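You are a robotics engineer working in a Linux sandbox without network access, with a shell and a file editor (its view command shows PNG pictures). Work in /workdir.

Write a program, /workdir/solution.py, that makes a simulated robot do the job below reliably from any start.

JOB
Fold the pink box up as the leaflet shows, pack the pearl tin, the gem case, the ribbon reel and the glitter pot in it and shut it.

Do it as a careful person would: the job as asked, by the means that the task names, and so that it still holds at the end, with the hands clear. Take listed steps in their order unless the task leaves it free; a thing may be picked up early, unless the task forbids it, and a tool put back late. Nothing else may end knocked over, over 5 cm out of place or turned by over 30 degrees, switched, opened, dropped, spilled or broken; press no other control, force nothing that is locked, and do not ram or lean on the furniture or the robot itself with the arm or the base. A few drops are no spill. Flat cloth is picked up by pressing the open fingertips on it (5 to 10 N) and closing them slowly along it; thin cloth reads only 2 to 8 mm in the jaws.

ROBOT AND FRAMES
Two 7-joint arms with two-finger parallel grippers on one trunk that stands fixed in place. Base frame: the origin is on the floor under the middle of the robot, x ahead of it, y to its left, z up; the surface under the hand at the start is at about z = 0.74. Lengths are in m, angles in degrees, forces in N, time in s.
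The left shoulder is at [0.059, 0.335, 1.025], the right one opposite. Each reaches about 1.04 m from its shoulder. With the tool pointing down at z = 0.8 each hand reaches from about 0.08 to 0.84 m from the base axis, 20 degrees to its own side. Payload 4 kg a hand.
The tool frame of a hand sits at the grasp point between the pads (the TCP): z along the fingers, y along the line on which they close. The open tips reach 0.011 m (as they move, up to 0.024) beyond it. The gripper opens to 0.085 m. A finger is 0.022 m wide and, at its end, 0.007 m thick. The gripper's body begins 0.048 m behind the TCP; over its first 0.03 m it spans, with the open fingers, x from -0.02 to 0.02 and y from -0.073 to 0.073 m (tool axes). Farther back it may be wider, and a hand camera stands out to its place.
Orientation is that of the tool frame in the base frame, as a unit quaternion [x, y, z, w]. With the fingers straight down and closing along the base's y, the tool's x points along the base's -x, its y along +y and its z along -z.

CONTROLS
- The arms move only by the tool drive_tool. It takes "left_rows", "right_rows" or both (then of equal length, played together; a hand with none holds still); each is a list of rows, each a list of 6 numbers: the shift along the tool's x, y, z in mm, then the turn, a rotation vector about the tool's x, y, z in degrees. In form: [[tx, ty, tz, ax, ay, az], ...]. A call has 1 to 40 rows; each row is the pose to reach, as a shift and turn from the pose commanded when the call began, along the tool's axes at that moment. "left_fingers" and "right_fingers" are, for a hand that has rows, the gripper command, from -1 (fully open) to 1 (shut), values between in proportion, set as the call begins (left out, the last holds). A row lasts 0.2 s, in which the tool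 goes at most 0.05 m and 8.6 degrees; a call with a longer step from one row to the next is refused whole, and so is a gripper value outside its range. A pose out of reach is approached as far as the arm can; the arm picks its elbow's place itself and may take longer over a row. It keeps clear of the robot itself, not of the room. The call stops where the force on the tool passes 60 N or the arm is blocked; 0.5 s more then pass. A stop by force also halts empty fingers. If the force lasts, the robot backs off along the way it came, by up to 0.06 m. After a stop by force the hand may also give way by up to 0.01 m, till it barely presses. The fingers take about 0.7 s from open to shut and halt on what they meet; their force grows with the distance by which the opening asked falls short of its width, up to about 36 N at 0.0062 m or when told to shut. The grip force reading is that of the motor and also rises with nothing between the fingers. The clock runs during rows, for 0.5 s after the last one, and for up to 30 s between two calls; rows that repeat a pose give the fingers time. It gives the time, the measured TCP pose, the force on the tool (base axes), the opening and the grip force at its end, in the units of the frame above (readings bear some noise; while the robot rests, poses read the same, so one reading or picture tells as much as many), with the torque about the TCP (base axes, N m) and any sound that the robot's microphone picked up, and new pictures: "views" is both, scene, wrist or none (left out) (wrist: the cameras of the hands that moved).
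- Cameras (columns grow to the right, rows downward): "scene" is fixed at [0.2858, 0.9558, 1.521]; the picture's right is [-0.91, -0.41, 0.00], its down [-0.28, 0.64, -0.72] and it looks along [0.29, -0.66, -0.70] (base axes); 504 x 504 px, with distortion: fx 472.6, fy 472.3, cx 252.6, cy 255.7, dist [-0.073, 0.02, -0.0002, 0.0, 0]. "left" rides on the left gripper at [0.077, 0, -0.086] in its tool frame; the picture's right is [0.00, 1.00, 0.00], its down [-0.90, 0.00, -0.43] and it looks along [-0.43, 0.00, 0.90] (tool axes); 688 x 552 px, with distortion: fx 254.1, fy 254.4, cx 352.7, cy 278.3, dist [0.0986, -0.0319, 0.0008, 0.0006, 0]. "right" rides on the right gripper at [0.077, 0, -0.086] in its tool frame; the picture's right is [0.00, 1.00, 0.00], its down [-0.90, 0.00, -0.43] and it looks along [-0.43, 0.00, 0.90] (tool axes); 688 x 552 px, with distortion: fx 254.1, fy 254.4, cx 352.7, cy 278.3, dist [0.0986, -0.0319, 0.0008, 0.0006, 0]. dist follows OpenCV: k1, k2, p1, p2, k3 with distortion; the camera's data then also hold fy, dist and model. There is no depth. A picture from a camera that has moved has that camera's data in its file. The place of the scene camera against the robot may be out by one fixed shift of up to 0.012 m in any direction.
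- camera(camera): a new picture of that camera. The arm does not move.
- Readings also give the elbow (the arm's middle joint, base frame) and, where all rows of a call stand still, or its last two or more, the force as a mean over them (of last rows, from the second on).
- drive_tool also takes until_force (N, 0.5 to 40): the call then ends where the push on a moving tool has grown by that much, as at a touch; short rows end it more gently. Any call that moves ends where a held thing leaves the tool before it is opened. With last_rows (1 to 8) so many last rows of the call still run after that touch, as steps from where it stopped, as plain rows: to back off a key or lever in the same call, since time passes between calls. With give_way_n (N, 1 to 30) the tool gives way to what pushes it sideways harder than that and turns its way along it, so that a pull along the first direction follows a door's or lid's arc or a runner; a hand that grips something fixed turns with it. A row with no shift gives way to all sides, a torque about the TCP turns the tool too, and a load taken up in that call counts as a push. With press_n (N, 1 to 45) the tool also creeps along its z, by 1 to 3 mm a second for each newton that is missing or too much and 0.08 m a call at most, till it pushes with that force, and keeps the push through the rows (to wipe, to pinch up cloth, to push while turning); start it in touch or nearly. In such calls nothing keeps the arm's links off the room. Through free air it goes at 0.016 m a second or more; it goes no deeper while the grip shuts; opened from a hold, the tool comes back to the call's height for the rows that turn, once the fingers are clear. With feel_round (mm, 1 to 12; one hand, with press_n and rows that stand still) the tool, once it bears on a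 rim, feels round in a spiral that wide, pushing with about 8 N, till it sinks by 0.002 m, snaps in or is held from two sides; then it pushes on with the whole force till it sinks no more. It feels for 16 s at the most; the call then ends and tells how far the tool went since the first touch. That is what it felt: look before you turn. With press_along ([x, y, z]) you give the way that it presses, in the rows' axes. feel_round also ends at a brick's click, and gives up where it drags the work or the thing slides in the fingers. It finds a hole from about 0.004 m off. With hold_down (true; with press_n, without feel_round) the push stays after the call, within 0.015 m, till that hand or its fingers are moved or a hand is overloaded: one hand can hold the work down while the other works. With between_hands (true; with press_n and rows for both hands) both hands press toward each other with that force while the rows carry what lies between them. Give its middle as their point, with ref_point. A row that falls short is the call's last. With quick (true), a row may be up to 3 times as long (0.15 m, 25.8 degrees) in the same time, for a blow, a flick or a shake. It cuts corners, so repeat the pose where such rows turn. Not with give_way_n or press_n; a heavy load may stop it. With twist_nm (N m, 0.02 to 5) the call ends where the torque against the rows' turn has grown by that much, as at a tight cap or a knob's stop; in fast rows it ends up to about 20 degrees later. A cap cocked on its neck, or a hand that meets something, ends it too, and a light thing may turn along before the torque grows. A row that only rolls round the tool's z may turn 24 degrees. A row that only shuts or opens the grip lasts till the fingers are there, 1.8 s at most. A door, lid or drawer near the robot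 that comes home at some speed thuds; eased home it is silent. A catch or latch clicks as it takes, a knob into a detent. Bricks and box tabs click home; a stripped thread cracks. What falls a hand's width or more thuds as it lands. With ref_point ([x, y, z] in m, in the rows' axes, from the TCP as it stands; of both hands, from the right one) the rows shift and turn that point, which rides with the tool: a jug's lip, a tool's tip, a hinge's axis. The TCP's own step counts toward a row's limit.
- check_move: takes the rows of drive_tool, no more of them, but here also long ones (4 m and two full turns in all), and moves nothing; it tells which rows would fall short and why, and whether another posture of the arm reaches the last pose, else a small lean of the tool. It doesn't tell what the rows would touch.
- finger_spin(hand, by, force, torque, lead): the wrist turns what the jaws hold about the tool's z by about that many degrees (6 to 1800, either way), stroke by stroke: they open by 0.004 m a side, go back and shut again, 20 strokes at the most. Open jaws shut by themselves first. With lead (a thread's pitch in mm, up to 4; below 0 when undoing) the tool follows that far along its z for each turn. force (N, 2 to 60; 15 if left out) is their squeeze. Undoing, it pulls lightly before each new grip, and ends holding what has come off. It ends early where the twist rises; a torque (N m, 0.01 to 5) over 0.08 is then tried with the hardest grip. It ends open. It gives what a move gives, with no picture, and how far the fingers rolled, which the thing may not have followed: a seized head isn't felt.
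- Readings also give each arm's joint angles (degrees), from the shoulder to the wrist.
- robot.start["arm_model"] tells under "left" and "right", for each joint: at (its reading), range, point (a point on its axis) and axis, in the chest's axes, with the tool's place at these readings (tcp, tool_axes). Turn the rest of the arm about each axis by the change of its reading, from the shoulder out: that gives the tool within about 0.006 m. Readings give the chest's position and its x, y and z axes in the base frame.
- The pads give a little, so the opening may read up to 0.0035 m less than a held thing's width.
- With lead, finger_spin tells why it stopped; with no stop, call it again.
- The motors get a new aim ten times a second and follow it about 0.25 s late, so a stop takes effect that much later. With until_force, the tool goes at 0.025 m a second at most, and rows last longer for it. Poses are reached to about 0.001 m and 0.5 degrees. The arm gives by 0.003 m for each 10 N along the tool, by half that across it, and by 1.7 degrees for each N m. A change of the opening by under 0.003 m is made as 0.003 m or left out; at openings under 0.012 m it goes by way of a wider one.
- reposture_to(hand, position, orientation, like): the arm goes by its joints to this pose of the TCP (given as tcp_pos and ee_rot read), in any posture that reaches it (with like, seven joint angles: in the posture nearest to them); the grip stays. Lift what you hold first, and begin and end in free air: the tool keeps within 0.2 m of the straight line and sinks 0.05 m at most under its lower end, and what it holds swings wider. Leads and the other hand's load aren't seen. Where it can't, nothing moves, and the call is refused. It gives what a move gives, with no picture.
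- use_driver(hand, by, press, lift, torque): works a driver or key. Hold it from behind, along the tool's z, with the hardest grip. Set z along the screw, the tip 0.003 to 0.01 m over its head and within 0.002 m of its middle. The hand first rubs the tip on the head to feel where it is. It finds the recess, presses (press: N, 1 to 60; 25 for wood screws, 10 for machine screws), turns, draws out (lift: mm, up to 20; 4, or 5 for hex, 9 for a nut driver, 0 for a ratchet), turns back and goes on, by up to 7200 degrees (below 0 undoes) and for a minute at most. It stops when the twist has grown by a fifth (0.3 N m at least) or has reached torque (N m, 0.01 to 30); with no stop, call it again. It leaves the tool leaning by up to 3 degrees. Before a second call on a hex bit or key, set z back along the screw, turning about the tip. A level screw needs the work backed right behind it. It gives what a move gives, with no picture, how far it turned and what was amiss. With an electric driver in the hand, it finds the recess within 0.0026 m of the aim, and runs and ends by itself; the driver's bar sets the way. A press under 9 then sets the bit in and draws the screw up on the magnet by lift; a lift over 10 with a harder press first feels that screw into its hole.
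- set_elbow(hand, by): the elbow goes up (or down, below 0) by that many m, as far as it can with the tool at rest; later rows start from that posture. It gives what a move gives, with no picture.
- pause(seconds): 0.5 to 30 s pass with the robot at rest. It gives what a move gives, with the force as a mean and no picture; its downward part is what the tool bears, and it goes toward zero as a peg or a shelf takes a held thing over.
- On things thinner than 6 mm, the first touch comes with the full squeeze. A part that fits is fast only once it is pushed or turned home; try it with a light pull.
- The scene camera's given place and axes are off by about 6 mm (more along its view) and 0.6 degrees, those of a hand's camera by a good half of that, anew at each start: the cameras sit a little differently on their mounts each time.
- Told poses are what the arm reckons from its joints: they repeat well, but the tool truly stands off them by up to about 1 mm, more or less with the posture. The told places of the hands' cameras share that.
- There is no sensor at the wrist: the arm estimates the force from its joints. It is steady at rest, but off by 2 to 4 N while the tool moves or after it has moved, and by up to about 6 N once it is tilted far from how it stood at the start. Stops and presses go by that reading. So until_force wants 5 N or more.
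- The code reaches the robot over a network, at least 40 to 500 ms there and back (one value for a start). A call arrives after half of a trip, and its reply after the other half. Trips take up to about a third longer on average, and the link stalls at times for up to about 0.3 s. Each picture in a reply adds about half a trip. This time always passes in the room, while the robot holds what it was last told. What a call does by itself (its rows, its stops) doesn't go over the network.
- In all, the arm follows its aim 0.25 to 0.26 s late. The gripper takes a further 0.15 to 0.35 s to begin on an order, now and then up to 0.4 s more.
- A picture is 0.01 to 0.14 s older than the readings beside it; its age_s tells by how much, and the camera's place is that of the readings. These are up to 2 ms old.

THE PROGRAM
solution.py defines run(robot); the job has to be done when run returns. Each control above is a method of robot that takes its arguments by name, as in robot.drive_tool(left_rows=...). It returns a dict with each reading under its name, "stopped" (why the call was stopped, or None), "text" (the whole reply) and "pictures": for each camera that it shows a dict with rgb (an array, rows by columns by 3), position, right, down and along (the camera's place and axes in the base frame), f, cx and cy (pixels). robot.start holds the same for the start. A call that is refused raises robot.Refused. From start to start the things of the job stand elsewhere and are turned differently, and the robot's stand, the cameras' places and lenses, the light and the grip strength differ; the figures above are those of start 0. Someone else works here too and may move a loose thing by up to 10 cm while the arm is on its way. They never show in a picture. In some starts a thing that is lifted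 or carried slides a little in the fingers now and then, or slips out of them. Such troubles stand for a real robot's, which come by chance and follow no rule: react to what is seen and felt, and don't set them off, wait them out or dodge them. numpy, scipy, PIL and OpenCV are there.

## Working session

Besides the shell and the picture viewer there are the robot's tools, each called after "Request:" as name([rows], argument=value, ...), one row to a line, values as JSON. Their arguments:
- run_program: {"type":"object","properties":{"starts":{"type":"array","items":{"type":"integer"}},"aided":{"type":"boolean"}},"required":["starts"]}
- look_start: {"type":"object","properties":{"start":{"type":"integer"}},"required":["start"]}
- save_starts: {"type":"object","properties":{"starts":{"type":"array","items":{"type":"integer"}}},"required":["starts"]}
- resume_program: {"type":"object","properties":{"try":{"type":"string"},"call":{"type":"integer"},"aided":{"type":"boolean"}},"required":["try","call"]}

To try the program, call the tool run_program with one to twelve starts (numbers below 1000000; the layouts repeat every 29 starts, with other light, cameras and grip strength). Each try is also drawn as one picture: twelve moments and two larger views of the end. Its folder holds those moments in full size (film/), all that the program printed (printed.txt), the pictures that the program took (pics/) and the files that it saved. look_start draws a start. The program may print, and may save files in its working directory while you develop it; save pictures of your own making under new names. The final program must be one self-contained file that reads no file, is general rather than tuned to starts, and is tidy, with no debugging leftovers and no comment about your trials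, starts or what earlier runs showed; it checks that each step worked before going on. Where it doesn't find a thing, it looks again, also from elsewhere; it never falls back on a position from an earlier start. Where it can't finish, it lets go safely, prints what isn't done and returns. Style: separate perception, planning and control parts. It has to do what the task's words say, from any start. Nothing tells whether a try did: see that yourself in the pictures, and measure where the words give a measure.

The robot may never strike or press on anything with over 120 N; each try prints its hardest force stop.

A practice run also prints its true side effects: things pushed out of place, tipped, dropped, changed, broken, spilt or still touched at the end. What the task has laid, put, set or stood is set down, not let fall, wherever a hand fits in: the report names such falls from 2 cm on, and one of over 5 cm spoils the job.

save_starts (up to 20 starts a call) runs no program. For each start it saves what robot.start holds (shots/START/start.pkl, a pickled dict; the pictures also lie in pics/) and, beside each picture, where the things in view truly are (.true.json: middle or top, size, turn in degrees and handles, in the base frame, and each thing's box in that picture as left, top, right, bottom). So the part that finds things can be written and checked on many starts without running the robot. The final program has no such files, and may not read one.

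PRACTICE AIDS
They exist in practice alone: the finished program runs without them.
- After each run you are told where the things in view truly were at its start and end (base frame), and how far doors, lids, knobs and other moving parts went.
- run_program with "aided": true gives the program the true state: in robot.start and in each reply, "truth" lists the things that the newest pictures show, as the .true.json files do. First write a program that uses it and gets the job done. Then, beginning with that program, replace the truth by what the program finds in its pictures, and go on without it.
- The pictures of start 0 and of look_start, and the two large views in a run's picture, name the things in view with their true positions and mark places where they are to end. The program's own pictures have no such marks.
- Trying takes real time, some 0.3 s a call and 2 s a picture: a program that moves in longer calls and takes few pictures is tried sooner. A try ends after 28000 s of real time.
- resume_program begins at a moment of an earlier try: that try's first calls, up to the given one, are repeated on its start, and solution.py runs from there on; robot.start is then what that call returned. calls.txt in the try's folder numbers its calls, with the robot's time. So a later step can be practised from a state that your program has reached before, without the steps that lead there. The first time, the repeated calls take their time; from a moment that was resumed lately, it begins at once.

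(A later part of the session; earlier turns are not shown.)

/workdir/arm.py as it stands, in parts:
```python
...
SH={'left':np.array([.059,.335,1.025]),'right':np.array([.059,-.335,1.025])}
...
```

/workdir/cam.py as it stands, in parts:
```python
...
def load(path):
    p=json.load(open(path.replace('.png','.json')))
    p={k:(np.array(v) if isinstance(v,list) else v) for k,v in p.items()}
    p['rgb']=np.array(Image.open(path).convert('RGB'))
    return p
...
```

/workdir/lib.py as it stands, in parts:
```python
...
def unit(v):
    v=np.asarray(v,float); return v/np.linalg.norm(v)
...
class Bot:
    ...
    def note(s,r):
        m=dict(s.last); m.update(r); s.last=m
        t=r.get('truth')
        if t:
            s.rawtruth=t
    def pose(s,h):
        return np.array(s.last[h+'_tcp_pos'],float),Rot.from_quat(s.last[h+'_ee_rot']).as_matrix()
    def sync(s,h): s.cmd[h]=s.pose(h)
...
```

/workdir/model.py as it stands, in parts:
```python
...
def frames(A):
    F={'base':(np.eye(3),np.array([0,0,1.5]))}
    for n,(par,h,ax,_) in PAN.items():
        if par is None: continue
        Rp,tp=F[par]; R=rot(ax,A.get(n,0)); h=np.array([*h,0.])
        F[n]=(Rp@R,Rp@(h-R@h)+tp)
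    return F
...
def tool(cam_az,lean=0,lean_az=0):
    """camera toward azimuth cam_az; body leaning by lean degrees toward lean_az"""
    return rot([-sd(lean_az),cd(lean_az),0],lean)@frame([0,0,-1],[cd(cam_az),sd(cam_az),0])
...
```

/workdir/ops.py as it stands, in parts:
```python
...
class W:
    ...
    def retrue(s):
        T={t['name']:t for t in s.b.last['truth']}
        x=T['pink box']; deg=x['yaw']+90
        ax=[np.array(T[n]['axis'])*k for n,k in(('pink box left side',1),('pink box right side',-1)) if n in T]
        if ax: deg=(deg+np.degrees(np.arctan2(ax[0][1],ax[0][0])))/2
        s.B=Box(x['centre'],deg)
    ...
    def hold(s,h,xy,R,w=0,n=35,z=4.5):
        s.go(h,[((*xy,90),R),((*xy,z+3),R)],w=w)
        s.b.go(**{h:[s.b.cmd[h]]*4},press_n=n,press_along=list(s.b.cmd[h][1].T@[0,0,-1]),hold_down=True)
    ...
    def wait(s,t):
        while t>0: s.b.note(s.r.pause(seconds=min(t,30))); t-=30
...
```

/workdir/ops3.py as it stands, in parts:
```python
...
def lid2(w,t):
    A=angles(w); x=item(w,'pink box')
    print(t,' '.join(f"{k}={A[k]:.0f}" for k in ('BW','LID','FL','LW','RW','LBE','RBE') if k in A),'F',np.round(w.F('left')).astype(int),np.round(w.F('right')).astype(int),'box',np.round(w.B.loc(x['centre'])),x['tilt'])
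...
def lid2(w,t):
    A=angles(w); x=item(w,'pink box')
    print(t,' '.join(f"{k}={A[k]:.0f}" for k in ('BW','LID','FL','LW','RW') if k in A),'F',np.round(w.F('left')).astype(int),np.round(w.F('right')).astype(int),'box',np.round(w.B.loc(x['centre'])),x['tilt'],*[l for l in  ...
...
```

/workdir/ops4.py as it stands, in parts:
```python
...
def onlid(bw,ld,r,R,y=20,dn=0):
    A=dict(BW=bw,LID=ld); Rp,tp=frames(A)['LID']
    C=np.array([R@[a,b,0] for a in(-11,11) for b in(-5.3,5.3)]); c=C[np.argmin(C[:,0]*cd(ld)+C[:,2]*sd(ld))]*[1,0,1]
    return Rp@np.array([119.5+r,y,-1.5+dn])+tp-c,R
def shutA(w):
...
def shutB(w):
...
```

```bash
cd /workdir && head -30 runs/052_start9/printed.txt | cut -c1-250; sed -n 170,215p runs/050_start9/calls.txt | cut -c1-160; python - <<'E'
import pickle
s=pickle.load(open('shots/9/start.pkl','rb'))
print([j['range'] for j in s['arm_model']['right']['joints']] if 'joints' in s['arm_model']['right'] else s['arm_model']['right'])
E
```

```text
SHORT ['right hand out of reach, approached as far as the arm can: row 1 (row 1: the arm would meet the other arm; short by 0.012 m and 0.0 degrees)']
SHORT ['right hand out of reach, approached as far as the arm can: row 1 (row 1: the arm would meet the other arm; short by 0.026 m and 7.0 degrees)']
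SHORT ['right hand out of reach, approached as far as the arm can: row 1 (row 1: the arm would meet the other arm; short by 0.024 m and 7.0 degrees)']
behind LID=0 FL=50 LW=98 RW=103 F [-1  1  1] [-1 -1 -1] box [0. 0. 1.] 0
up BW=71 LID=5 FL=50 LW=98 RW=103 F [0 0 2] [-2 -1 -1] box [-47.  -5.   1.] 0
(20, 95, 3) BW=80 LID=6 FL=29 LW=98 RW=103 F [ 4 -1  5] [-2 -1 -2] box [-49.  -4.   1.] 0
(35, 75, 8) BW=71 LID=4 FL=32 LW=98 RW=103 F [5 2 6] [-6  0 -3] box [-89.  -1.   2.] 0
(50, 55, 13) BW=60 LID=8 FL=35 LW=99 RW=103 F [-2 -3 25] [  0   2 -21] box [-105.    3.    1.] 0
(60, 44, 16) BW=52 LID=5 FL=45 LW=99 RW=103 F [-4 -5 25] [  4   5 -21] box [-133.   20.    1.] 0
SHORT ['right hand out of reach, approached as far as the arm can: row 1 (row 1: the arm would meet the other arm; short by 0.019 m and 0.0 degrees)']
SHORT ['right hand out of reach, approached as far as the arm can: row 1 (row 1: the arm would meet the other arm; short by 0.032 m and 0.0 degrees)']
rel BW=52 LID=5 FL=45 LW=98 RW=103 F [-4 -5 25] [  4   4 -20] box [-134.   19.    1.] 0
66 BW=48 LID=5 FL=48 LW=98 RW=103 F [-5 -3 24] [  4   2 -22] box [-137.   18.    1.] 0
t=530.5 right p=[0.3153 0.1458 0.8787] err=[ 0.4  4.  20.3] aerr=5.4 F=[-0.2, -1.0, 0.1] w=0.0 q=[ 27  72 -93  91  83  92  53]
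at BW=45 LID=1 FL=50 LW=98 RW=103 F [-2  1  2] [ 0 -1  0] box [-152.   19.    1.] 0
t=532.4 right p=[0.3206 0.1451 0.8709] err=[ 0.7  4.  21.5] aerr=5.5 F=[-1.1, -0.6, -0.8] w=0.0 q=[ 27  72 -92  91  84  91  53]
(66, 65) BW=45 LID=1 FL=50 LW=98 RW=103 F [-2  1  2] [-1 -1 -1] box [-152.   19.    1.] 0
t=533.5 right p=[0.3274 0.1449 0.8662] err=[ 1.6  4.6 22.2] aerr=5.4 F=[0.2, 0.5, -0.2] w=0.0 q=[ 26  73 -92  91  84  91  54]
(66, 80) BW=45 LID=1 FL=50 LW=98 RW=103 F [-2  1  2] [0 1 0] box [-152.   19.    1.] 0
t=534.8 right p=[0.3346 0.1437 0.8628] err=[ 1.5  4.5 22.1] aerr=5.4 F=[1.3, -0.5, -0.5] w=0.0 q=[ 26  73 -92  91  84  90  55]
(66, 95) BW=45 LID=1 FL=50 LW=98 RW=103 F [-2  1  2] [1 0 0] box [-152.   19.    1.] 0
t=535.9 right p=[0.3427 0.1425 0.8627] err=[ 1.7  4.4 23.1] aerr=5.5 F=[-0.5, -0.6, -2.1] w=0.0 q=[ 25  74 -92  90  85  91  56]
(66, 110) BW=45 LID=1 FL=50 LW=98 RW=103 F [-2  1  2] [ 0 -1 -2] box [-152.   19.    1.] 0
t=537.1 right p=[0.3403 0.1432 0.8554] err=[ 1.8  4.7 23.4] aerr=5.5 F=[0.2, 0.5, -1.0] w=0.0 q=[ 25  74 -91  91  85  90  56]
(70, 108) BW=44 LID=1 FL=49 LW=98 RW=103 F [-1  1  2] [ 0  1 -1] box [-155.   19.    1.] 0
t=538.3 right p=[0.3387 0.144  0.8456] err=[ 3.1  5.1 22.4] aerr=5.4 F=[0.0, -1.9, 1.3] w=0.0 q=[ 25  75 -90  91  86  89  55]
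(74, 104) BW=43 LID=0 FL=48 LW=98 RW=103 F [0 1 2] [ 0 -2  1] box [-159.   18.    1.] 0
t=539.8 right p=[0.3376 0.1444 0.8407] err=[ 3.6  5.3 22.3] aerr=5.4 F=[-1.1, -1.5, -0.3] w=0.0 q=[ 26  75 -90  92  86  89  55]
(77, 101) BW=47 LID=1 FL=42 LW=98 RW=103 F [0 1 1] [-1 -2  0] box [-168.   16.    1.] 0
t=542.6 right p=[0.3055 0.147  0.8792] err=[ 0.2  3.8 20.6] aerr=5.5 F=[-0.2, -0.5, 0.2] w=0.0 q=[ 28  72 -93  92  83  92  52]
170 413.9 s drive_tool
171 415.5 s drive_tool
172 418.0 s drive_tool
173 420.8 s drive_tool
174 425.2 s drive_tool
175 428.4 s drive_tool
176 430.7 s drive_tool
177 437.9 s drive_tool
178 438.1 s camera
179 454.1 s pause
180 457.1 s drive_tool
181 460.1 s drive_tool
182 461.3 s drive_tool
183 462.2 s drive_tool
184 465.3 s drive_tool
185 467.7 s drive_tool
186 470.0 s drive_tool
187 472.9 s drive_tool
188 474.2 s drive_tool
189 475.4 s drive_tool
190 478.0 s drive_tool
191 480.6 s drive_tool
192 482.9 s drive_tool
193 486.1 s drive_tool
194 487.4 s drive_tool
195 488.7 s drive_tool
196 490.7 s drive_tool
197 493.3 s drive_tool
198 495.3 s drive_tool
199 498.2 s drive_tool
200 499.4 s drive_tool
201 500.6 s drive_tool
202 503.4 s drive_tool
203 506.5 s drive_tool
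204 508.8 s drive_tool
205 511.1 s drive_tool
206 513.1 s drive_tool
207 514.3 s drive_tool
208 517.5 s drive_tool
209 519.6 s drive_tool
210 521.0 s drive_tool
211 522.6 s drive_tool
212 526.3 s drive_tool
213 529.3 s drive_tool
214 532.0 s drive_tool
215 533.8 s drive_tool
{'at': [-19.74, 32.56, -58.26, 83.42, 27.76, 79.33, 140.42], 'range': [[-175.0, 175.0], [-126.0, 126.0], [-175.0, 175.0], [2.0, 145.0], [-175.0, 175.0], [-117.0, 117.0], [-175.0, 175.0]], 'point': [[0.06, -0.33, -0.1284], [0.0582, -0.3351, 0.0], [0.1626, -0.3793, 0.1773], [0.266, -0.4128, 0.3576], [0.4208, -0.2777, 0.322], [0.501, -0.2113, 0.3024], [0.501, -0.2111, 0.135]], 'axis': [[0.0, 0.0, 1.0], [0.3377, 0.9413, 0.0], [-0.5065, 0.1817, -0.8429], [-0.497, 0.7373, 0.4576], [-0.758, -0.6256, 0.1846], [-0.6365, 0.7712, -0.0001], [-0.0005, -0.0003, 1.0]], 'slides': [False, False, False, False, False, False, False], 'tcp': [0.501, -0.2111, -0.0071], 'tool_axes': [[-1.0, 0.0008, -0.0005], [0.0008, 1.0, 0.0003], [0.0005, 0.0003, -1.0]]}
```

View /workdir/runs/052_start9/film.png

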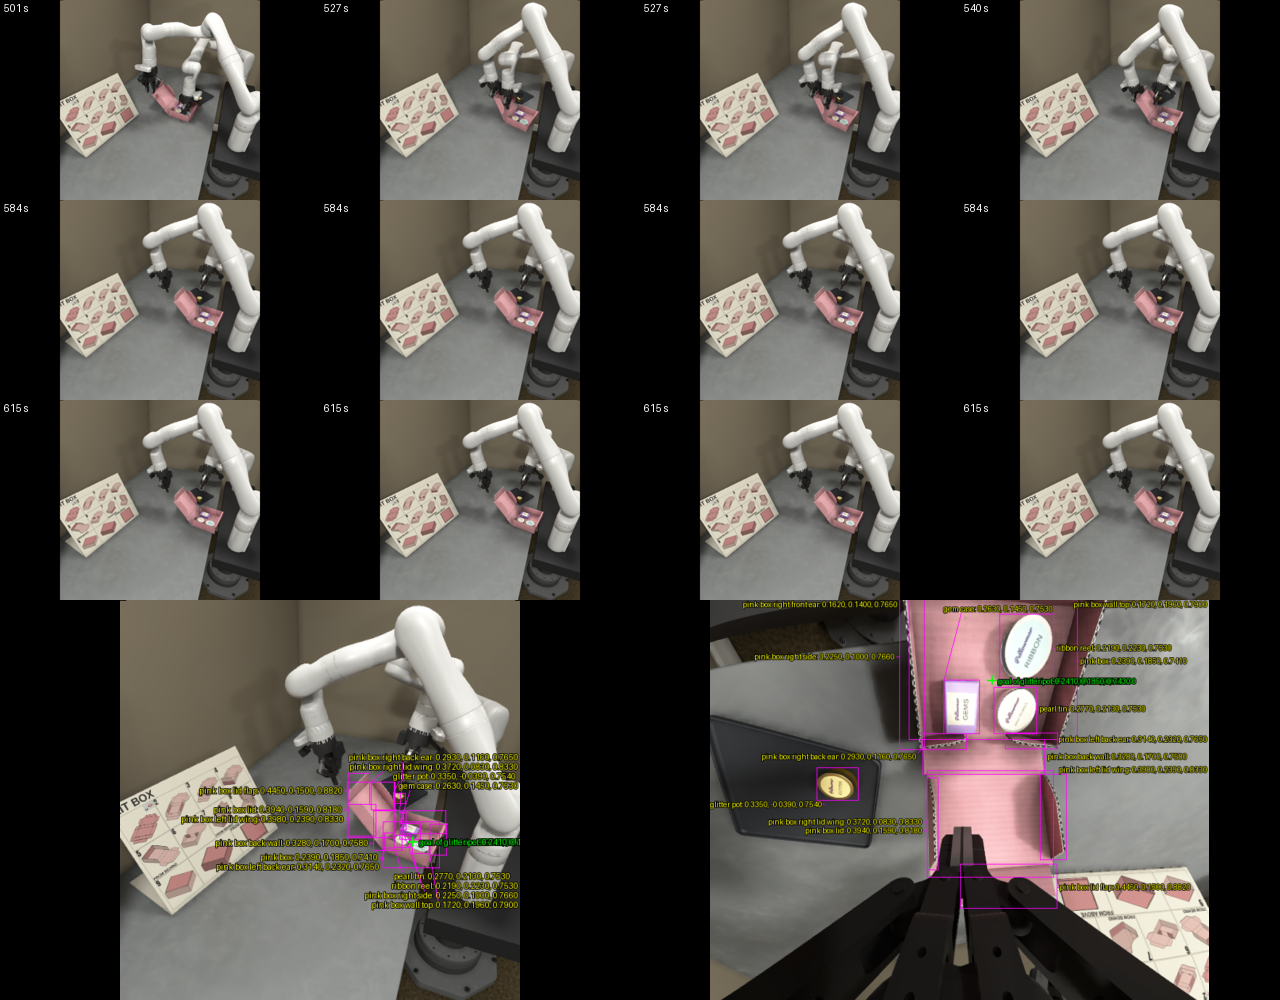

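```bash
cd /workdir && head -30 runs/050_start9/printed.txt | cut -c1-200; cat > solution.py <<'E'
import sys; sys.path.insert(0,'/workdir')
from ops4 import *
def run(robot):
    w=W(robot); w.retrue()
    print(robot.start['text'][:1500])
    for h in OTHER: print(h,w.b.last[h+'_elbow'],w.b.last[h+'_joint angles'],w.b.pose(h))
    print(robot.check_move(right_rows=[[0,0,-30,0,0,0]])['text'])
    print(robot.check_move(right_rows=[[0,-30,0,0,0,0]])['text'])
    print(robot.check_move(right_rows=[[0,30,0,0,0,0]])['text'])
E
```

```text
edge 2.7 [-2. 15.  5.]
## lift LS=91 RS=91 IW=92 LBE=96 RBE=98 LW=34 RW=103 FL=50 ([0.405, 0.146], -8.0, 0) F [ 2 12  2] [-9 -9 34]
## over LS=91 RS=91 IW=92 LBE=96 RBE=98 LW=172 RW=103 FL=50 ([0.405, 0.146], -8.0, 0) F [-2  2  8] [-9 -8 33]
## free LS=91 RS=91 IW=92 LBE=96 RBE=98 LW=98 RW=103 FL=50 ([0.405, 0.146], -8.0, 0) F [-1  0  0] [-8 -8 33]
t=398.2 right p=[0.5976 0.0866 0.7825] err=[ -2.   -2.1 -25.3] aerr=0.7 F=[0.0, -1.3, -0.7] w=0.0 q=[  30   58   -6   63   -8   49 -126]
grip BW=-0 LID=0 FL=50 LW=99 LBE=96 RBE=98 F [-1  2  2] tip [195  80  17]
0.0029
lift BW=23 LID=1 FL=50 LW=100 LBE=96 RBE=98 F [1 1 5] tip [179  79  66]
loose BW=19 LID=0 FL=50 LW=98 LBE=96 RBE=98 F [-2  0  1] tip [177  79  66]
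grip BW=19 LID=0 FL=50 LW=99 LBE=96 RBE=98 F [-4 -1  2] tip [177  79  65]
0.0031
up BW=84 LID=2 FL=50 LW=100 LBE=96 F [3 3 2] tip [ 52  80 125]
up BW=84 LID=2 FL=50 LW=100 LBE=96 F [3 3 2] tip [ 52  80 125]
free LID=0 FL=50 LW=98 RW=103 RBE=98 F [-2  1  0] tip [135  73 178]
gem case [-0.9509 -1.8509 -0.8   ]
pearl tin [-1.5425 -0.5204 -1.7   ]
ribbon reel [ 1.0042  0.0406 -0.9   ]
glitter pot [ 0.6474 -1.7265 -2.    ]
behind BW=40 LID=0 FL=50 LW=98 RW=103 F [-2  2 21] [ 0 -1  0] box [0. 0. 2.] 0
(62, 4, 53) BW=63 LID=3 FL=52 LW=98 RW=103 F [-2  2 21] [ 1 -1  0] box [0. 0. 2.] 0
(91, 8, 57) BW=91 LID=8 FL=59 LW=98 RW=103 F [-2  2 21] [ 2 -2  0] box [0. 0. 2.] 0
(92, 25, 57) BW=91 LID=23 FL=65 LW=98 RW=103 F [-2  2 21] [ 0 -1  1] box [0. 0. 2.] 0
36 BW=91 LID=33 FL=65 LW=98 RW=103 F [-2  2 21] [ 1 -1  1] box [0. 0. 1.] 0
48 BW=40 LW=98 RW=103 F [-2  2 20] [ 0 -1 -1] box [0. 0. 2.] 0
60 BW=40 LID=12 LW=98 F [-1  2 21] [ 1 -1  0] box [0. 0. 2.] 0
rel BW=40 LW=98 RW=103 F [-1  1  0] [ 2 -2  0] box [0. 0. 1.] 0
stop BW=16 LID=13 FL=70 LW=98 RW=103 F [0 2 2] [ 1 -2 -1] box [-45.  -9.   1.] 0
(60, 70) BW=16 LID=12 FL=69 LW=98 RW=103 F [0 2 1] [0 0 0] box [-47. -11.   1.] 0
[-74. -19.  99.]
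(60, 85) BW=16 LID=12 FL=68 LW=98 RW=103 F [1 1 1] [-2  0  0] box [-47. -11.   1.] 0
```

Request:
resume_program(try="050_start9", call=202, aided=true)

```text
start 9: the program ran to its end; ended at 504 s after 3 calls; force stops 0; side effects: none; picture: runs/053_start9/film.png
truly, at the start (base frame, m): pink box middle [0.382, 0.194, 0.741], turned -94.0 degrees; pearl tin middle [0.371, -0.152, 0.754], turned 153.0 degrees; pink box inside top [0.383, 0.194, 0.743], turned -94.0 degrees; gem case middle [0.296, -0.114, 0.754], turned 153.0 degrees; ribbon reel middle [0.409, -0.078, 0.754], turned 153.0 degrees; glitter pot middle [0.335, -0.039, 0.754], turned 153.0 degrees; pink box back wall middle [0.477, 0.187, 0.741], turned to -0.0 degrees (shut 90.0, open 0.0); pink box left back ear middle [0.484, 0.298, 0.741], turned to 0.0 degrees (shut 90.0, open 0.0); pink box lid middle [0.567, 0.181, 0.741], turned to 0.0 degrees (shut 90.0, open 0.0); pink box left lid wing middle [0.577, 0.281, 0.741], turned to 0.0 degrees (shut 90.0, open 0.0); pink box left side middle [0.389, 0.304, 0.741], turned to 0.0 degrees (shut 90.0, open 0.0); pink box right back ear middle [0.469, 0.077, 0.741], turned to 0.0 degrees (shut 90.0, open 0.0); pink box right lid wing middle [0.564, 0.081, 0.741], turned to 0.0 degrees (shut 90.0, open 0.0); pink box lid flap middle [0.653, 0.175, 0.741], turned to 0.0 degrees (shut 90.0, open 0.0); pink box right side middle [0.374, 0.083, 0.741], turned to 0.0 degrees (shut 90.0, open 0.0); supplies tray middle [0.353, -0.096, 0.745], turned 153.0 degrees
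truly, at the end (base frame, m): pink box middle [0.405, 0.146, 0.741], turned -98.0 degrees; pearl tin middle [0.438, 0.175, 0.753], turned 153.0 degrees; pink box inside top [0.407, 0.146, 0.743], turned -98.0 degrees; gem case middle [0.427, 0.107, 0.753], turned 172.0 degrees; ribbon reel middle [0.381, 0.183, 0.753], turned 153.0 degrees; glitter pot middle [0.335, -0.039, 0.754], turned 153.0 degrees; pink box wall top middle [0.337, 0.155, 0.79], turned to 86.7 degrees (shut 90.0, open 0.0); pink box inner wall middle [0.341, 0.155, 0.766], turned to 92.4 degrees (shut 90.0, open 0.0); pink box front wall middle [0.334, 0.156, 0.766], turned to 89.4 degrees (shut 90.0, open 0.0); pink box left side middle [0.417, 0.231, 0.766], turned to 91.2 degrees (shut 90.0, open 0.0); pink box left back ear middle [0.478, 0.195, 0.765], turned to 95.7 degrees (shut 90.0, open 0.0); pink box right side middle [0.393, 0.061, 0.766], turned to 91.2 degrees (shut 90.0, open 0.0); pink box back wall middle [0.494, 0.133, 0.757], turned to 40.5 degrees (shut 90.0, open 0.0); pink box right back ear middle [0.461, 0.078, 0.765], turned to 97.8 degrees (shut 90.0, open 0.0); pink box left lid wing middle [0.564, 0.204, 0.832], turned to 98.3 degrees (shut 90.0, open 0.0); pink box lid middle [0.562, 0.124, 0.816], turned to 0.2 degrees (shut 90.0, open 0.0)
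truly, parts that move: pink box back wall turns from 90 (shut) to 0 (open) degrees: -0 at the start, -0 to 40.5 on the way, 40.5 at the end; pink box left back ear turns from 90 (shut) to 0 (open) degrees: 0 at the start, 0 to 95.7 on the way, 95.7 at the end; pink box lid turns from 90 (shut) to 0 (open) degrees: 0 at the start, 0 to 0.2 on the way, 0.2 at the end; pink box left lid wing turns from 90 (shut) to 0 (open) degrees: 0 at the start, 0 to 98.3 on the way, 98.3 at the end; pink box left side turns from 90 (shut) to 0 (open) degrees: 0 at the start, 0 to 91.2 on the way, 91.2 at the end; pink box right back ear turns from 90 (shut) to 0 (open) degrees: 0 at the start, 0 to 97.8 on the way, 97.8 at the end; pink box right lid wing turns from 90 (shut) to 0 (open) degrees: 0 at the start, 0 to 0 on the way, 0 at the end; pink box lid flap turns from 90 (shut) to 0 (open) degrees: 0 at the start, 0 to 0 on the way, 0 at the end
time: 503.4
left_tcp_pos: [0.5779, 0.3033, 0.963]
left_ee_rot: [0.755, 0.656, 0.0, 0.001]
left_ft_force: [-1.5, 1.3, 1.2]
left_ft_torque: [-0.21, -0.35, -0.07]
left_grip_width: 0.0299
left_grasp_force: 0.0
left_joint angles: [39.8, 49.6, 77.4, 79.9, -48.2, 87.1, -47.6]
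left_elbow: [0.3161, 0.1311, 1.2929]
right_tcp_pos: [0.3804, 0.1826, 0.8581]
right_ee_rot: [0.068, 0.998, -0.002, -0.001]
right_ft_force: [-0.6, -2.4, -1.3]
right_ft_torque: [0.47, 0.12, 0.02]
right_grip_width: 0.0564
right_grasp_force: 0.1
right_joint angles: [35.0, 62.1, -58.7, 63.7, 50.3, 78.4, 85.7]
right_elbow: [0.3669, -0.1251, 1.227]
right joints allow a turn about the tool's z of: [40.0, -90.0]
chest position: [0.0001, 0.0002, 1.0248]
chest axes: [[1.0, 0.0, 0.0], [0.0, 1.0, 0.0], [0.0, 0.0, 1.0]]
left [0.3161, 0.1311, 1.2929] [39.8, 49.6, 77.4, 79.9, -48.2, 87.1, -47.6] (array([0.5779, 0.3033, 0.963 ]), array([[ 0.1396,  0.9902,  0.0013],
       [ 0.9902, -0.1396, -0.0015],
       [-0.0013,  0.0015, -1.    ]]))
right [0.3669, -0.1251, 1.227] [35.0, 62.1, -58.7, 63.7, 50.3, 78.4, 85.7] (array([0.3804, 0.1826, 0.8581]), array([[-0.9908,  0.1356, -0.0023],
       [ 0.1356,  0.9907, -0.0039],
       [ 0.0017, -0.0041, -1.    ]]))
right hand would fall short: row 1 (row 1: the arm would meet the other arm; short by 0.01 m and 0.0 degrees; no clear posture reaches the last pose from here; it does with the tool turned by [24.0, 18.0, 0.0] degrees about the base axes)
every row is in reach
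every row is in reach
```

```bash
cd /workdir && cat >> ops4.py <<'E'
from arm import SH
def swivel(w,h):
    p,R=w.b.pose(h); u=unit(p-R[:,2]*.3095-SH[h]); up=unit(np.array([0,0,1.])-u*u[2]); out=np.cross(up,u)*(1 if h=='left' else -1)
    e=np.array(w.b.last[h+'_elbow'])-SH[h]
    return round(float(np.degrees(np.arctan2(e@out,e@up))),1)
def elbow(w,h,by=.3):
    a=swivel(w,h); t=w.b.last['time']; r=w.r.set_elbow(hand=h,by=by); w.b.note(r); print('elbow',h,a,'->',swivel(w,h),round(r['time']-t,1),r['text'][:100].split('\n')[0],np.round((w.b.pose(h)[0]-w.b.cmd[h][0])*1000,1))
E
cat > solution.py <<'E'
import sys; sys.path.insert(0,'/workdir')
from ops4 import *
def run(robot):
    w=W(robot); w.retrue()
    elbow(w,'left'); elbow(w,'right');elbow(w,'left',-.02); elbow(w,'right',-.02)
    w.up('right'); shutA(w); print(swivel(w,'left'),swivel(w,'right')); shutB(w)
E
```

```text
(no output)
```

Request:
resume_program(try="050_start9", call=207, aided=true)

```text
start 9: the program ran to its end; ended at 635 s after 37 calls; force stops 0; side effects: kit box lid is still touched; kit glitter is still touched; picture: runs/054_start9/film.png
truly, at the start (base frame, m): pink box middle [0.382, 0.194, 0.741], turned -94.0 degrees; pearl tin middle [0.371, -0.152, 0.754], turned 153.0 degrees; pink box inside top [0.383, 0.194, 0.743], turned -94.0 degrees; gem case middle [0.296, -0.114, 0.754], turned 153.0 degrees; ribbon reel middle [0.409, -0.078, 0.754], turned 153.0 degrees; glitter pot middle [0.335, -0.039, 0.754], turned 153.0 degrees; pink box back wall middle [0.477, 0.187, 0.741], turned to -0.0 degrees (shut 90.0, open 0.0); pink box left back ear middle [0.484, 0.298, 0.741], turned to 0.0 degrees (shut 90.0, open 0.0); pink box lid middle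 [0.567, 0.181, 0.741], turned to 0.0 degrees (shut 90.0, open 0.0); pink box left lid wing middle [0.577, 0.281, 0.741], turned to 0.0 degrees (shut 90.0, open 0.0); pink box left side middle [0.389, 0.304, 0.741], turned to 0.0 degrees (shut 90.0, open 0.0); pink box right back ear middle [0.469, 0.077, 0.741], turned to 0.0 degrees (shut 90.0, open 0.0); pink box right lid wing middle [0.564, 0.081, 0.741], turned to 0.0 degrees (shut 90.0, open 0.0); pink box lid flap middle [0.653, 0.175, 0.741], turned to 0.0 degrees (shut 90.0, open 0.0); pink box right side middle [0.374, 0.083, 0.741], turned to 0.0 degrees (shut 90.0, open 0.0); supplies tray middle [0.353, -0.096, 0.745], turned 153.0 degrees
truly, at the end (base frame, m): pink box middle [0.428, 0.147, 0.741], turned -94.0 degrees; pearl tin middle [0.458, 0.179, 0.753], turned 157.0 degrees; pink box inside top [0.43, 0.146, 0.743], turned -94.0 degrees; gem case middle [0.452, 0.109, 0.753], turned 177.0 degrees; ribbon reel middle [0.399, 0.182, 0.753], turned 157.0 degrees; glitter pot middle [0.319, 0.117, 0.907], turned 151.0 degrees; pink box lid flap middle [0.471, 0.144, 0.92], turned to 31.6 degrees (shut 90.0, open 0.0); pink box left lid wing middle [0.494, 0.222, 0.841], turned to 98.1 degrees (shut 90.0, open 0.0); pink box lid middle [0.507, 0.141, 0.844], turned to 53.8 degrees (shut 90.0, open 0.0); pink box wall top middle [0.36, 0.151, 0.79], turned to 86.6 degrees (shut 90.0, open 0.0); pink box right lid wing middle [0.484, 0.065, 0.841], turned to 102.7 degrees (shut 90.0, open 0.0); pink box left back ear middle [0.499, 0.201, 0.765], turned to 91.2 degrees (shut 90.0, open 0.0); pink box front wall middle [0.356, 0.151, 0.766], turned to 89.4 degrees (shut 90.0, open 0.0); pink box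 inner wall middle [0.364, 0.151, 0.766], turned to 92.6 degrees (shut 90.0, open 0.0); pink box back wall middle [0.514, 0.141, 0.761], turned to 54.4 degrees (shut 90.0, open 0.0); pink box left side middle [0.434, 0.232, 0.766], turned to 90.9 degrees (shut 90.0, open 0.0)
truly, parts that move: pink box back wall turns from 90 (shut) to 0 (open) degrees: -0 at the start, -0 to 90.8 on the way, 54.4 at the end; pink box left back ear turns from 90 (shut) to 0 (open) degrees: 0 at the start, 0 to 96 on the way, 91.2 at the end; pink box lid turns from 90 (shut) to 0 (open) degrees: 0 at the start, 0 to 90 on the way, 53.8 at the end; pink box left lid wing turns from 90 (shut) to 0 (open) degrees: 0 at the start, 0 to 98.3 on the way, 98.1 at the end; pink box left side turns from 90 (shut) to 0 (open) degrees: 0 at the start, 0 to 91.2 on the way, 90.9 at the end; pink box right back ear turns from 90 (shut) to 0 (open) degrees: 0 at the start, 0 to 97.8 on the way, 92.7 at the end; pink box right lid wing turns from 90 (shut) to 0 (open) degrees: 0 at the start, 0 to 102.9 on the way, 102.7 at the end; pink box lid flap turns from 90 (shut) to 0 (open) degrees: 0 at the start, 0 to 57 on the way, 31.6 at the end
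elbow left -56.1 -> -14.7 2.8 time: 517.1 [0.1 0.1 0.1]
elbow right 49.1 -> 14.6 2.4 time: 519.5 [0.1 0.  0.5]
elbow left -14.8 -> -28.5 1.9 time: 521.4 [-0.1 -0.2 -0.1]
elbow right 14.6 -> 26.6 1.7 time: 523.1 [ 0.2 -0.1  0.2]
behind LID=0 FL=50 LW=98 RW=103 F [-1  1  3] [-1 -8 19] box [0. 0. 1.] 0
up BW=86 LID=6 FL=50 LW=98 RW=103 F [0 1 1] [-1 -8 19] box [-0.  1.  2.] 0
(20, 95, 3) BW=91 LID=19 FL=50 LW=98 RW=103 F [1 1 3] [-1 -8 19] box [-0.  1.  1.] 0
(35, 75, 8) BW=91 LID=34 FL=50 LW=98 RW=103 F [-1  0  3] [ 0 -8 19] box [-0.  1.  1.] 0
(50, 55, 13) BW=91 LID=48 FL=50 LW=98 RW=103 F [-1  1  4] [-1 -8 19] box [-0.  1.  1.] 0
(60, 44, 16) BW=91 LID=58 FL=50 LW=98 RW=103 F [-1  0  4] [-1 -9 19] box [-0.  1.  1.] 0
rel BW=91 LID=58 FL=38 LW=98 RW=103 F [-1  2  4] [ 0  2 -1] box [-1.  2.  1.] 0
-10.6 20.4
66 BW=91 LID=64 FL=38 LW=98 RW=103 F [-2 -1  6] [-1  1 -1] box [-1.  2.  1.] 0
at BW=90 LID=68 FL=51 LW=98 F [-2 -1  2] [-1 -1  1] box [-0.  2.  1.] 0
(66, 65) BW=90 LID=72 FL=53 LW=98 F [-2  0  2] [-1 -2  1] box [7. 3. 1.] 0
(66, 80) BW=88 LID=76 FL=56 LW=98 F [-1  0  2] [-1 -1  1] box [11.  3.  1.] 0
(66, 95) BW=86 LID=79 FL=57 LW=98 F [-1  0  2] [-1 -2 -2] box [15.  3.  1.] 0
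(66, 110) BW=86 LID=81 FL=56 LW=98 F [-1  0  3] [-1 -2 -2] box [21.  3.  1.] 0
(70, 108) BW=88 LID=83 FL=52 LW=98 F [-1  0  3] [-1 -1  0] box [21.  3.  1.] 0
(74, 104) BW=88 LID=85 FL=47 LW=98 F [-1  1  3] [-2 -2  2] box [21.  3.  1.] 0
(77, 101) BW=90 LID=85 FL=47 LW=98 RW=103 F [-1  1  0] [-1 -2  5] box [22.  4.  1.] 0
off BW=89 LID=84 FL=46 LW=98 RW=103 F [0 1 2] [ 1  0 -1] box [22.  4.  1.] 0
83 BW=90 LID=86 FL=38 LW=98 RW=103 F [-2  1  6] [ 1  0 -2] box [22.  4.  1.] 0
89 BW=89 LID=88 FL=26 LW=98 RW=103 F [ 0  1 12] [ 1  0 -2] box [22.  4.  1.] 0
press BW=88 LID=90 FL=13 LW=98 RW=103 F [1 0 9] [-2 -7 12] box [22.  4.  1.] 0
left off LID=90 FL=21 LW=98 RW=103 F [-2  0  0] [-3 -6 10] box [22.  4.  1.] 0
free BW=54 LID=54 FL=32 LW=98 RW=103 F [-2  0  0] [-1  0 -1] box [23.  4.  1.] 0
free BW=54 LID=54 FL=32 LW=98 RW=103 F [-2  0  0] [-1  0 -1] box [23.  4.  1.] 0
free BW=54 LID=54 FL=32 LW=98 RW=103 F [-2  0  0] [-1  0 -1] box [23.  4.  1.] 0
[('pink box lid flap', 31.6), ('pink box left lid wing', 98.1), ('pink box lid', 53.8), ('pink box wall top', 86.6), ('pink box right lid wing', 102.7), ('pink box left back ear', 91.2), ('pink box front wall', 89.4), ('pink box inner wall', 92.6), ('pink box back wall', 54.4), ('pink box left side', 90.9)]
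```

```bash
cd /workdir && cat >> ops4.py <<'E'
def rearv(ld,d,lean,wd,y=20,dn=0,az=90):
    Rp,tp=frames(dict(BW=90,LID=ld))['LID']; F=Rp@np.array([119.5+d,y,-1.5+dn])+tp
    return F+np.array([cd(lean),0,-sd(lean)])*wd/2,tool(az,lean,0)
def shutA(w):
    P='left'; H='right'; RH=tool(215,28,255)
    w.go(H,[((-62,-110,120),RH)],w=0); w.hold(H,(-62,-90),RH,z=51,n=20)
    R=tool(0); L=181.2
    arc=lambda a,d,m:((82.5+L*cd(a)-d,20,L*sd(a)-m),R)
    w.go(P,[((170,150,210),R),((255,40,200),R),((250,20,90),R)],w=0)
    w.go(P,[arc(a,2,24) for a in range(35,86,10)]+[onlid(90,0,107,R)],step=.02); lid2(w,'up')
    w.go(P,[onlid(90,ld,r,tool(0,ln,0),dn=1) for ld,r,ln in((10,102,1),(20,95,4),(28,85,9),(35,75,14),(43,60,20),(50,48,26),(55,40,30),(58,36,32))],step=.012); lid2(w,58)
    w.go(P,[rearv(58,36,32,0,dn=1,az=a) for a in(0,45,90)]); lid2(w,'turned')
    w.go(P,[rearv(58,32,34,0,dn=1)]*3,w=12)
    w.go(P,[rearv(58,32,34,20,dn=1),rearv(58,32,34,42,dn=1)]+[rearv(58,32,34,42,dn=1)]*2,w=42); lid2(w,'open')
    w.go(P,[rearv(58,32,42,44,dn=1)]*2); lid2(w,'vee')
    w.b.sync(H); p,Rr=w.b.cmd[H]
    w.b.go(right=(p+w.B.V(0,-.02,.04),Rr),step=.02); w.b.sync(H); w.go(H,[((-100,-130,100),RH)]); lid2(w,'rel')
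def face(x,z,lean,y=-15):
    R=tool(180,lean,180); return np.array([x,y,z])+R@[11,0,0],R
def shutB(w):
    P='left'; H='right'
    V=lambda ld:rearv(ld,31.5,39,42,dn=1)
    w.go(P,[V(66)],step=.01); lid2(w,66)
    w.go(H,[face(-110,80,0,-100),face(-110,72,0),face(-95,72,0)]); lid2(w,'at')
    for ld,x,z,ln in((66,-86,72,0),(66,-81,66,0),(66,-75,61,0),(66,-68,58,3),(67,-56,56,10),(71,-56,56,10),(75,-58,56,10),(79,-60,56,10)):
        w.b.go(right=w.T(H,*face(x,z,ln)),left=w.T(P,*V(ld)),step=.004); lid2(w,(ld,x))
    w.b.cam('scene')
    w.go(H,[face(-72,58,10),face(-85,90,5)],step=.008); lid2(w,'off')
    for ld in(84,90):
        w.go(P,[V(ld)],step=.004); lid2(w,ld)
    w.go(H,[face(-38,90,0),face(-38,62,0)]); w.go(H,[face(-38,48,0)],step=.004); lid2(w,'press')
    c,R=V(90)
    w.go(P,[(c-R[:,2]*40,R),(c-R[:,2]*40+[0,40,80],R)],step=.02); lid2(w,'left off')
    w.go(H,[face(-38,70,0),face(-60,160,0,-50)],step=.015); lid2(w,'free'); w.wait(30); w.b.cam('scene'); lid2(w,'free');w.wait(30); w.b.cam('scene'); lid2(w,'free')
E
cat > solution.py <<'E'
import sys; sys.path.insert(0,'/workdir')
from ops4 import *
def run(robot):
    w=W(robot); w.retrue()
    elbow(w,'left'); elbow(w,'right')
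    w.up('right'); shutA(w); print(swivel(w,'left'),swivel(w,'right')); shutB(w)
E
```

```text
(no output)
```

Request:
resume_program(try="050_start9", call=208, aided=true)

```text
start 9: the program ran to its end; ended at 642 s after 37 calls; force stops 0; side effects: kit box flap is still touched; picture: runs/055_start9/film.png
truly, at the start (base frame, m): pink box middle [0.382, 0.194, 0.741], turned -94.0 degrees; pearl tin middle [0.371, -0.152, 0.754], turned 153.0 degrees; pink box inside top [0.383, 0.194, 0.743], turned -94.0 degrees; gem case middle [0.296, -0.114, 0.754], turned 153.0 degrees; ribbon reel middle [0.409, -0.078, 0.754], turned 153.0 degrees; glitter pot middle [0.335, -0.039, 0.754], turned 153.0 degrees; pink box back wall middle [0.477, 0.187, 0.741], turned to -0.0 degrees (shut 90.0, open 0.0); pink box left back ear middle [0.484, 0.298, 0.741], turned to 0.0 degrees (shut 90.0, open 0.0); pink box lid middle [0.567, 0.181, 0.741], turned to 0.0 degrees (shut 90.0, open 0.0); pink box left lid wing middle [0.577, 0.281, 0.741], turned to 0.0 degrees (shut 90.0, open 0.0); pink box left side middle [0.389, 0.304, 0.741], turned to 0.0 degrees (shut 90.0, open 0.0); pink box right back ear middle [0.469, 0.077, 0.741], turned to 0.0 degrees (shut 90.0, open 0.0); pink box right lid wing middle [0.564, 0.081, 0.741], turned to 0.0 degrees (shut 90.0, open 0.0); pink box lid flap middle [0.653, 0.175, 0.741], turned to 0.0 degrees (shut 90.0, open 0.0); pink box right side middle [0.374, 0.083, 0.741], turned to 0.0 degrees (shut 90.0, open 0.0); supplies tray middle [0.353, -0.096, 0.745], turned 153.0 degrees
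truly, at the end (base frame, m): pink box middle [0.428, 0.146, 0.741], turned -95.0 degrees; pearl tin middle [0.459, 0.177, 0.753], turned 156.0 degrees; pink box inside top [0.43, 0.145, 0.743], turned -95.0 degrees; gem case middle [0.451, 0.108, 0.753], turned 175.0 degrees; ribbon reel middle [0.402, 0.181, 0.753], turned 155.0 degrees; glitter pot middle [0.392, 0.114, 0.753], turned 156.0 degrees; pink box lid flap middle [0.461, 0.143, 0.911], turned to -73.5 degrees (shut 90.0, open 0.0); pink box left lid wing middle [0.475, 0.221, 0.833], turned to 98.2 degrees (shut 90.0, open 0.0); pink box lid middle [0.484, 0.14, 0.84], turned to 59.2 degrees (shut 90.0, open 0.0); pink box left back ear middle [0.502, 0.198, 0.765], turned to 89.1 degrees (shut 90.0, open 0.0); pink box wall top middle [0.36, 0.152, 0.79], turned to 86.6 degrees (shut 90.0, open 0.0); pink box back wall middle [0.51, 0.138, 0.763], turned to 64.1 degrees (shut 90.0, open 0.0); pink box right lid wing middle [0.461, 0.064, 0.833], turned to 102.3 degrees (shut 90.0, open 0.0); pink box left side middle [0.436, 0.231, 0.766], turned to 90.9 degrees (shut 90.0, open 0.0); pink box front wall middle [0.357, 0.152, 0.766], turned to 89.4 degrees (shut 90.0, open 0.0); pink box inner wall middle [0.364, 0.151, 0.766], turned to 92.5 degrees (shut 90.0, open 0.0)
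truly, parts that move: pink box back wall turns from 90 (shut) to 0 (open) degrees: -0 at the start, -0 to 90.8 on the way, 64.1 at the end; pink box left back ear turns from 90 (shut) to 0 (open) degrees: 0 at the start, 0 to 96.5 on the way, 89.1 at the end; pink box lid turns from 90 (shut) to 0 (open) degrees: 0 at the start, 0 to 96 on the way, 59.2 at the end; pink box left lid wing turns from 90 (shut) to 0 (open) degrees: 0 at the start, 0 to 98.3 on the way, 98.2 at the end; pink box left side turns from 90 (shut) to 0 (open) degrees: 0 at the start, 0 to 91.2 on the way, 90.9 at the end; pink box right back ear turns from 90 (shut) to 0 (open) degrees: 0 at the start, 0 to 97.8 on the way, 89.5 at the end; pink box right lid wing turns from 90 (shut) to 0 (open) degrees: 0 at the start, 0 to 102.9 on the way, 102.3 at the end; pink box lid flap turns from 90 (shut) to 0 (open) degrees: 0 at the start, -140 to 98.3 on the way, -73.5 at the end
elbow left -56.1 -> -14.8 2.7 time: 520.2 [0.1 0.  0.1]
elbow right 50.0 -> 12.1 2.6 time: 522.8 [-1.   0.5  0.5]
up BW=86 LID=6 FL=50 LW=98 RW=103 F [0 2 3] [-3 -5 19] box [-0.  1.  1.] 0
58 BW=91 LID=57 LW=98 RW=103 F [-2  1  6] [-3 -6 19] box [1. 1. 1.] 0
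turned BW=91 LID=56 LW=98 RW=103 F [-1  1  1] [-3 -5 19] box [-0.  2.  1.] 0
open BW=91 LID=56 LW=98 RW=103 F [-1  2  4] [-2 -5 19] box [-0.  2.  1.] 0
vee BW=91 LID=55 LW=98 RW=103 F [-2  1  5] [-2 -5 19] box [-0.  2.  1.] 0
rel BW=91 LID=55 FL=49 LW=98 RW=103 F [-3  1  4] [ 0 -1 -1] box [-0.  2.  1.] 0
-19.3 6.6
66 BW=91 LID=64 LW=98 RW=103 F [-1  0  5] [1 0 0] box [-1.  3.  1.] 0
at BW=91 LID=64 FL=49 LW=98 F [-1  0  5] [-2 -2 -1] box [-1.  3.  1.] 0
SHORT ['right hand out of reach, approached as far as the arm can: row 2 (row 2: the arm would meet the other arm; short by 0.005 m and 0.0 degrees)']
(66, -86) BW=91 LID=64 FL=49 LW=98 F [-1  0  5] [-1 -1 -3] box [-1.  3.  1.] 0
(66, -81) BW=90 LID=64 FL=61 LW=98 F [0 1 4] [-3 -1  0] box [-1.  2.  1.] 0
(66, -75) BW=90 LID=63 FL=74 LW=98 RW=103 F [0 1 5] [-3 -1  0] box [-1.  2.  1.] 0
(66, -68) BW=90 LID=62 FL=84 LW=98 RW=103 F [0 1 5] [-3 -2 -1] box [-1.  2.  1.] 0
(67, -56) BW=90 LID=61 FL=98 LW=98 RW=103 F [1 1 6] [-2  1 -1] box [-1.  2.  1.] 0
(71, -56) BW=90 LID=61 FL=98 LW=98 RW=103 F [1 1 8] [-2  0 -1] box [-1.  2.  1.] 0
(75, -58) BW=91 LID=61 FL=97 LW=98 RW=103 F [ 2  0 12] [-3 -1 -1] box [-1.  2.  1.] 0
(79, -60) BW=91 LID=61 FL=94 LW=98 RW=103 F [ 2  0 15] [-3 -2 -1] box [-1.  2.  1.] 0
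off BW=91 LID=63 FL=27 LW=98 F [ 1  0 13] [-3 -1 -3] box [-1.  2.  1.] 0
84 BW=91 LID=64 FL=24 LW=98 F [ 2  0 17] [-4 -2 -4] box [-1.  2.  1.] 0
90 BW=90 LID=78 FL=-35 LW=98 F [ 0 -1 12] [-1  0 -1] box [-1.  2.  1.] 0
SHORT ['right hand out of reach, approached as far as the arm can: row 1 (row 1: the arm would meet the other arm; short by 0.011 m and 1.0 degrees)']
press BW=88 LID=96 FL=-140 LW=98 RW=102 F [2 0 1] [-9 -5 12] box [3. 2. 1.] 0
left off BW=88 LID=96 FL=-140 LW=98 RW=102 F [-2  0  0] [-3 -2  9] box [8. 3. 1.] 0
free BW=64 LID=59 FL=-74 LW=98 RW=102 F [-1  0  0] [0 0 0] box [23.  2.  1.] 0
free BW=64 LID=59 FL=-74 LW=98 RW=102 F [-1  0  0] [0 0 0] box [23.  2.  1.] 0
free BW=64 LID=59 FL=-74 LW=98 RW=102 F [-1  0  0] [0 0 0] box [23.  3.  1.] 0
```

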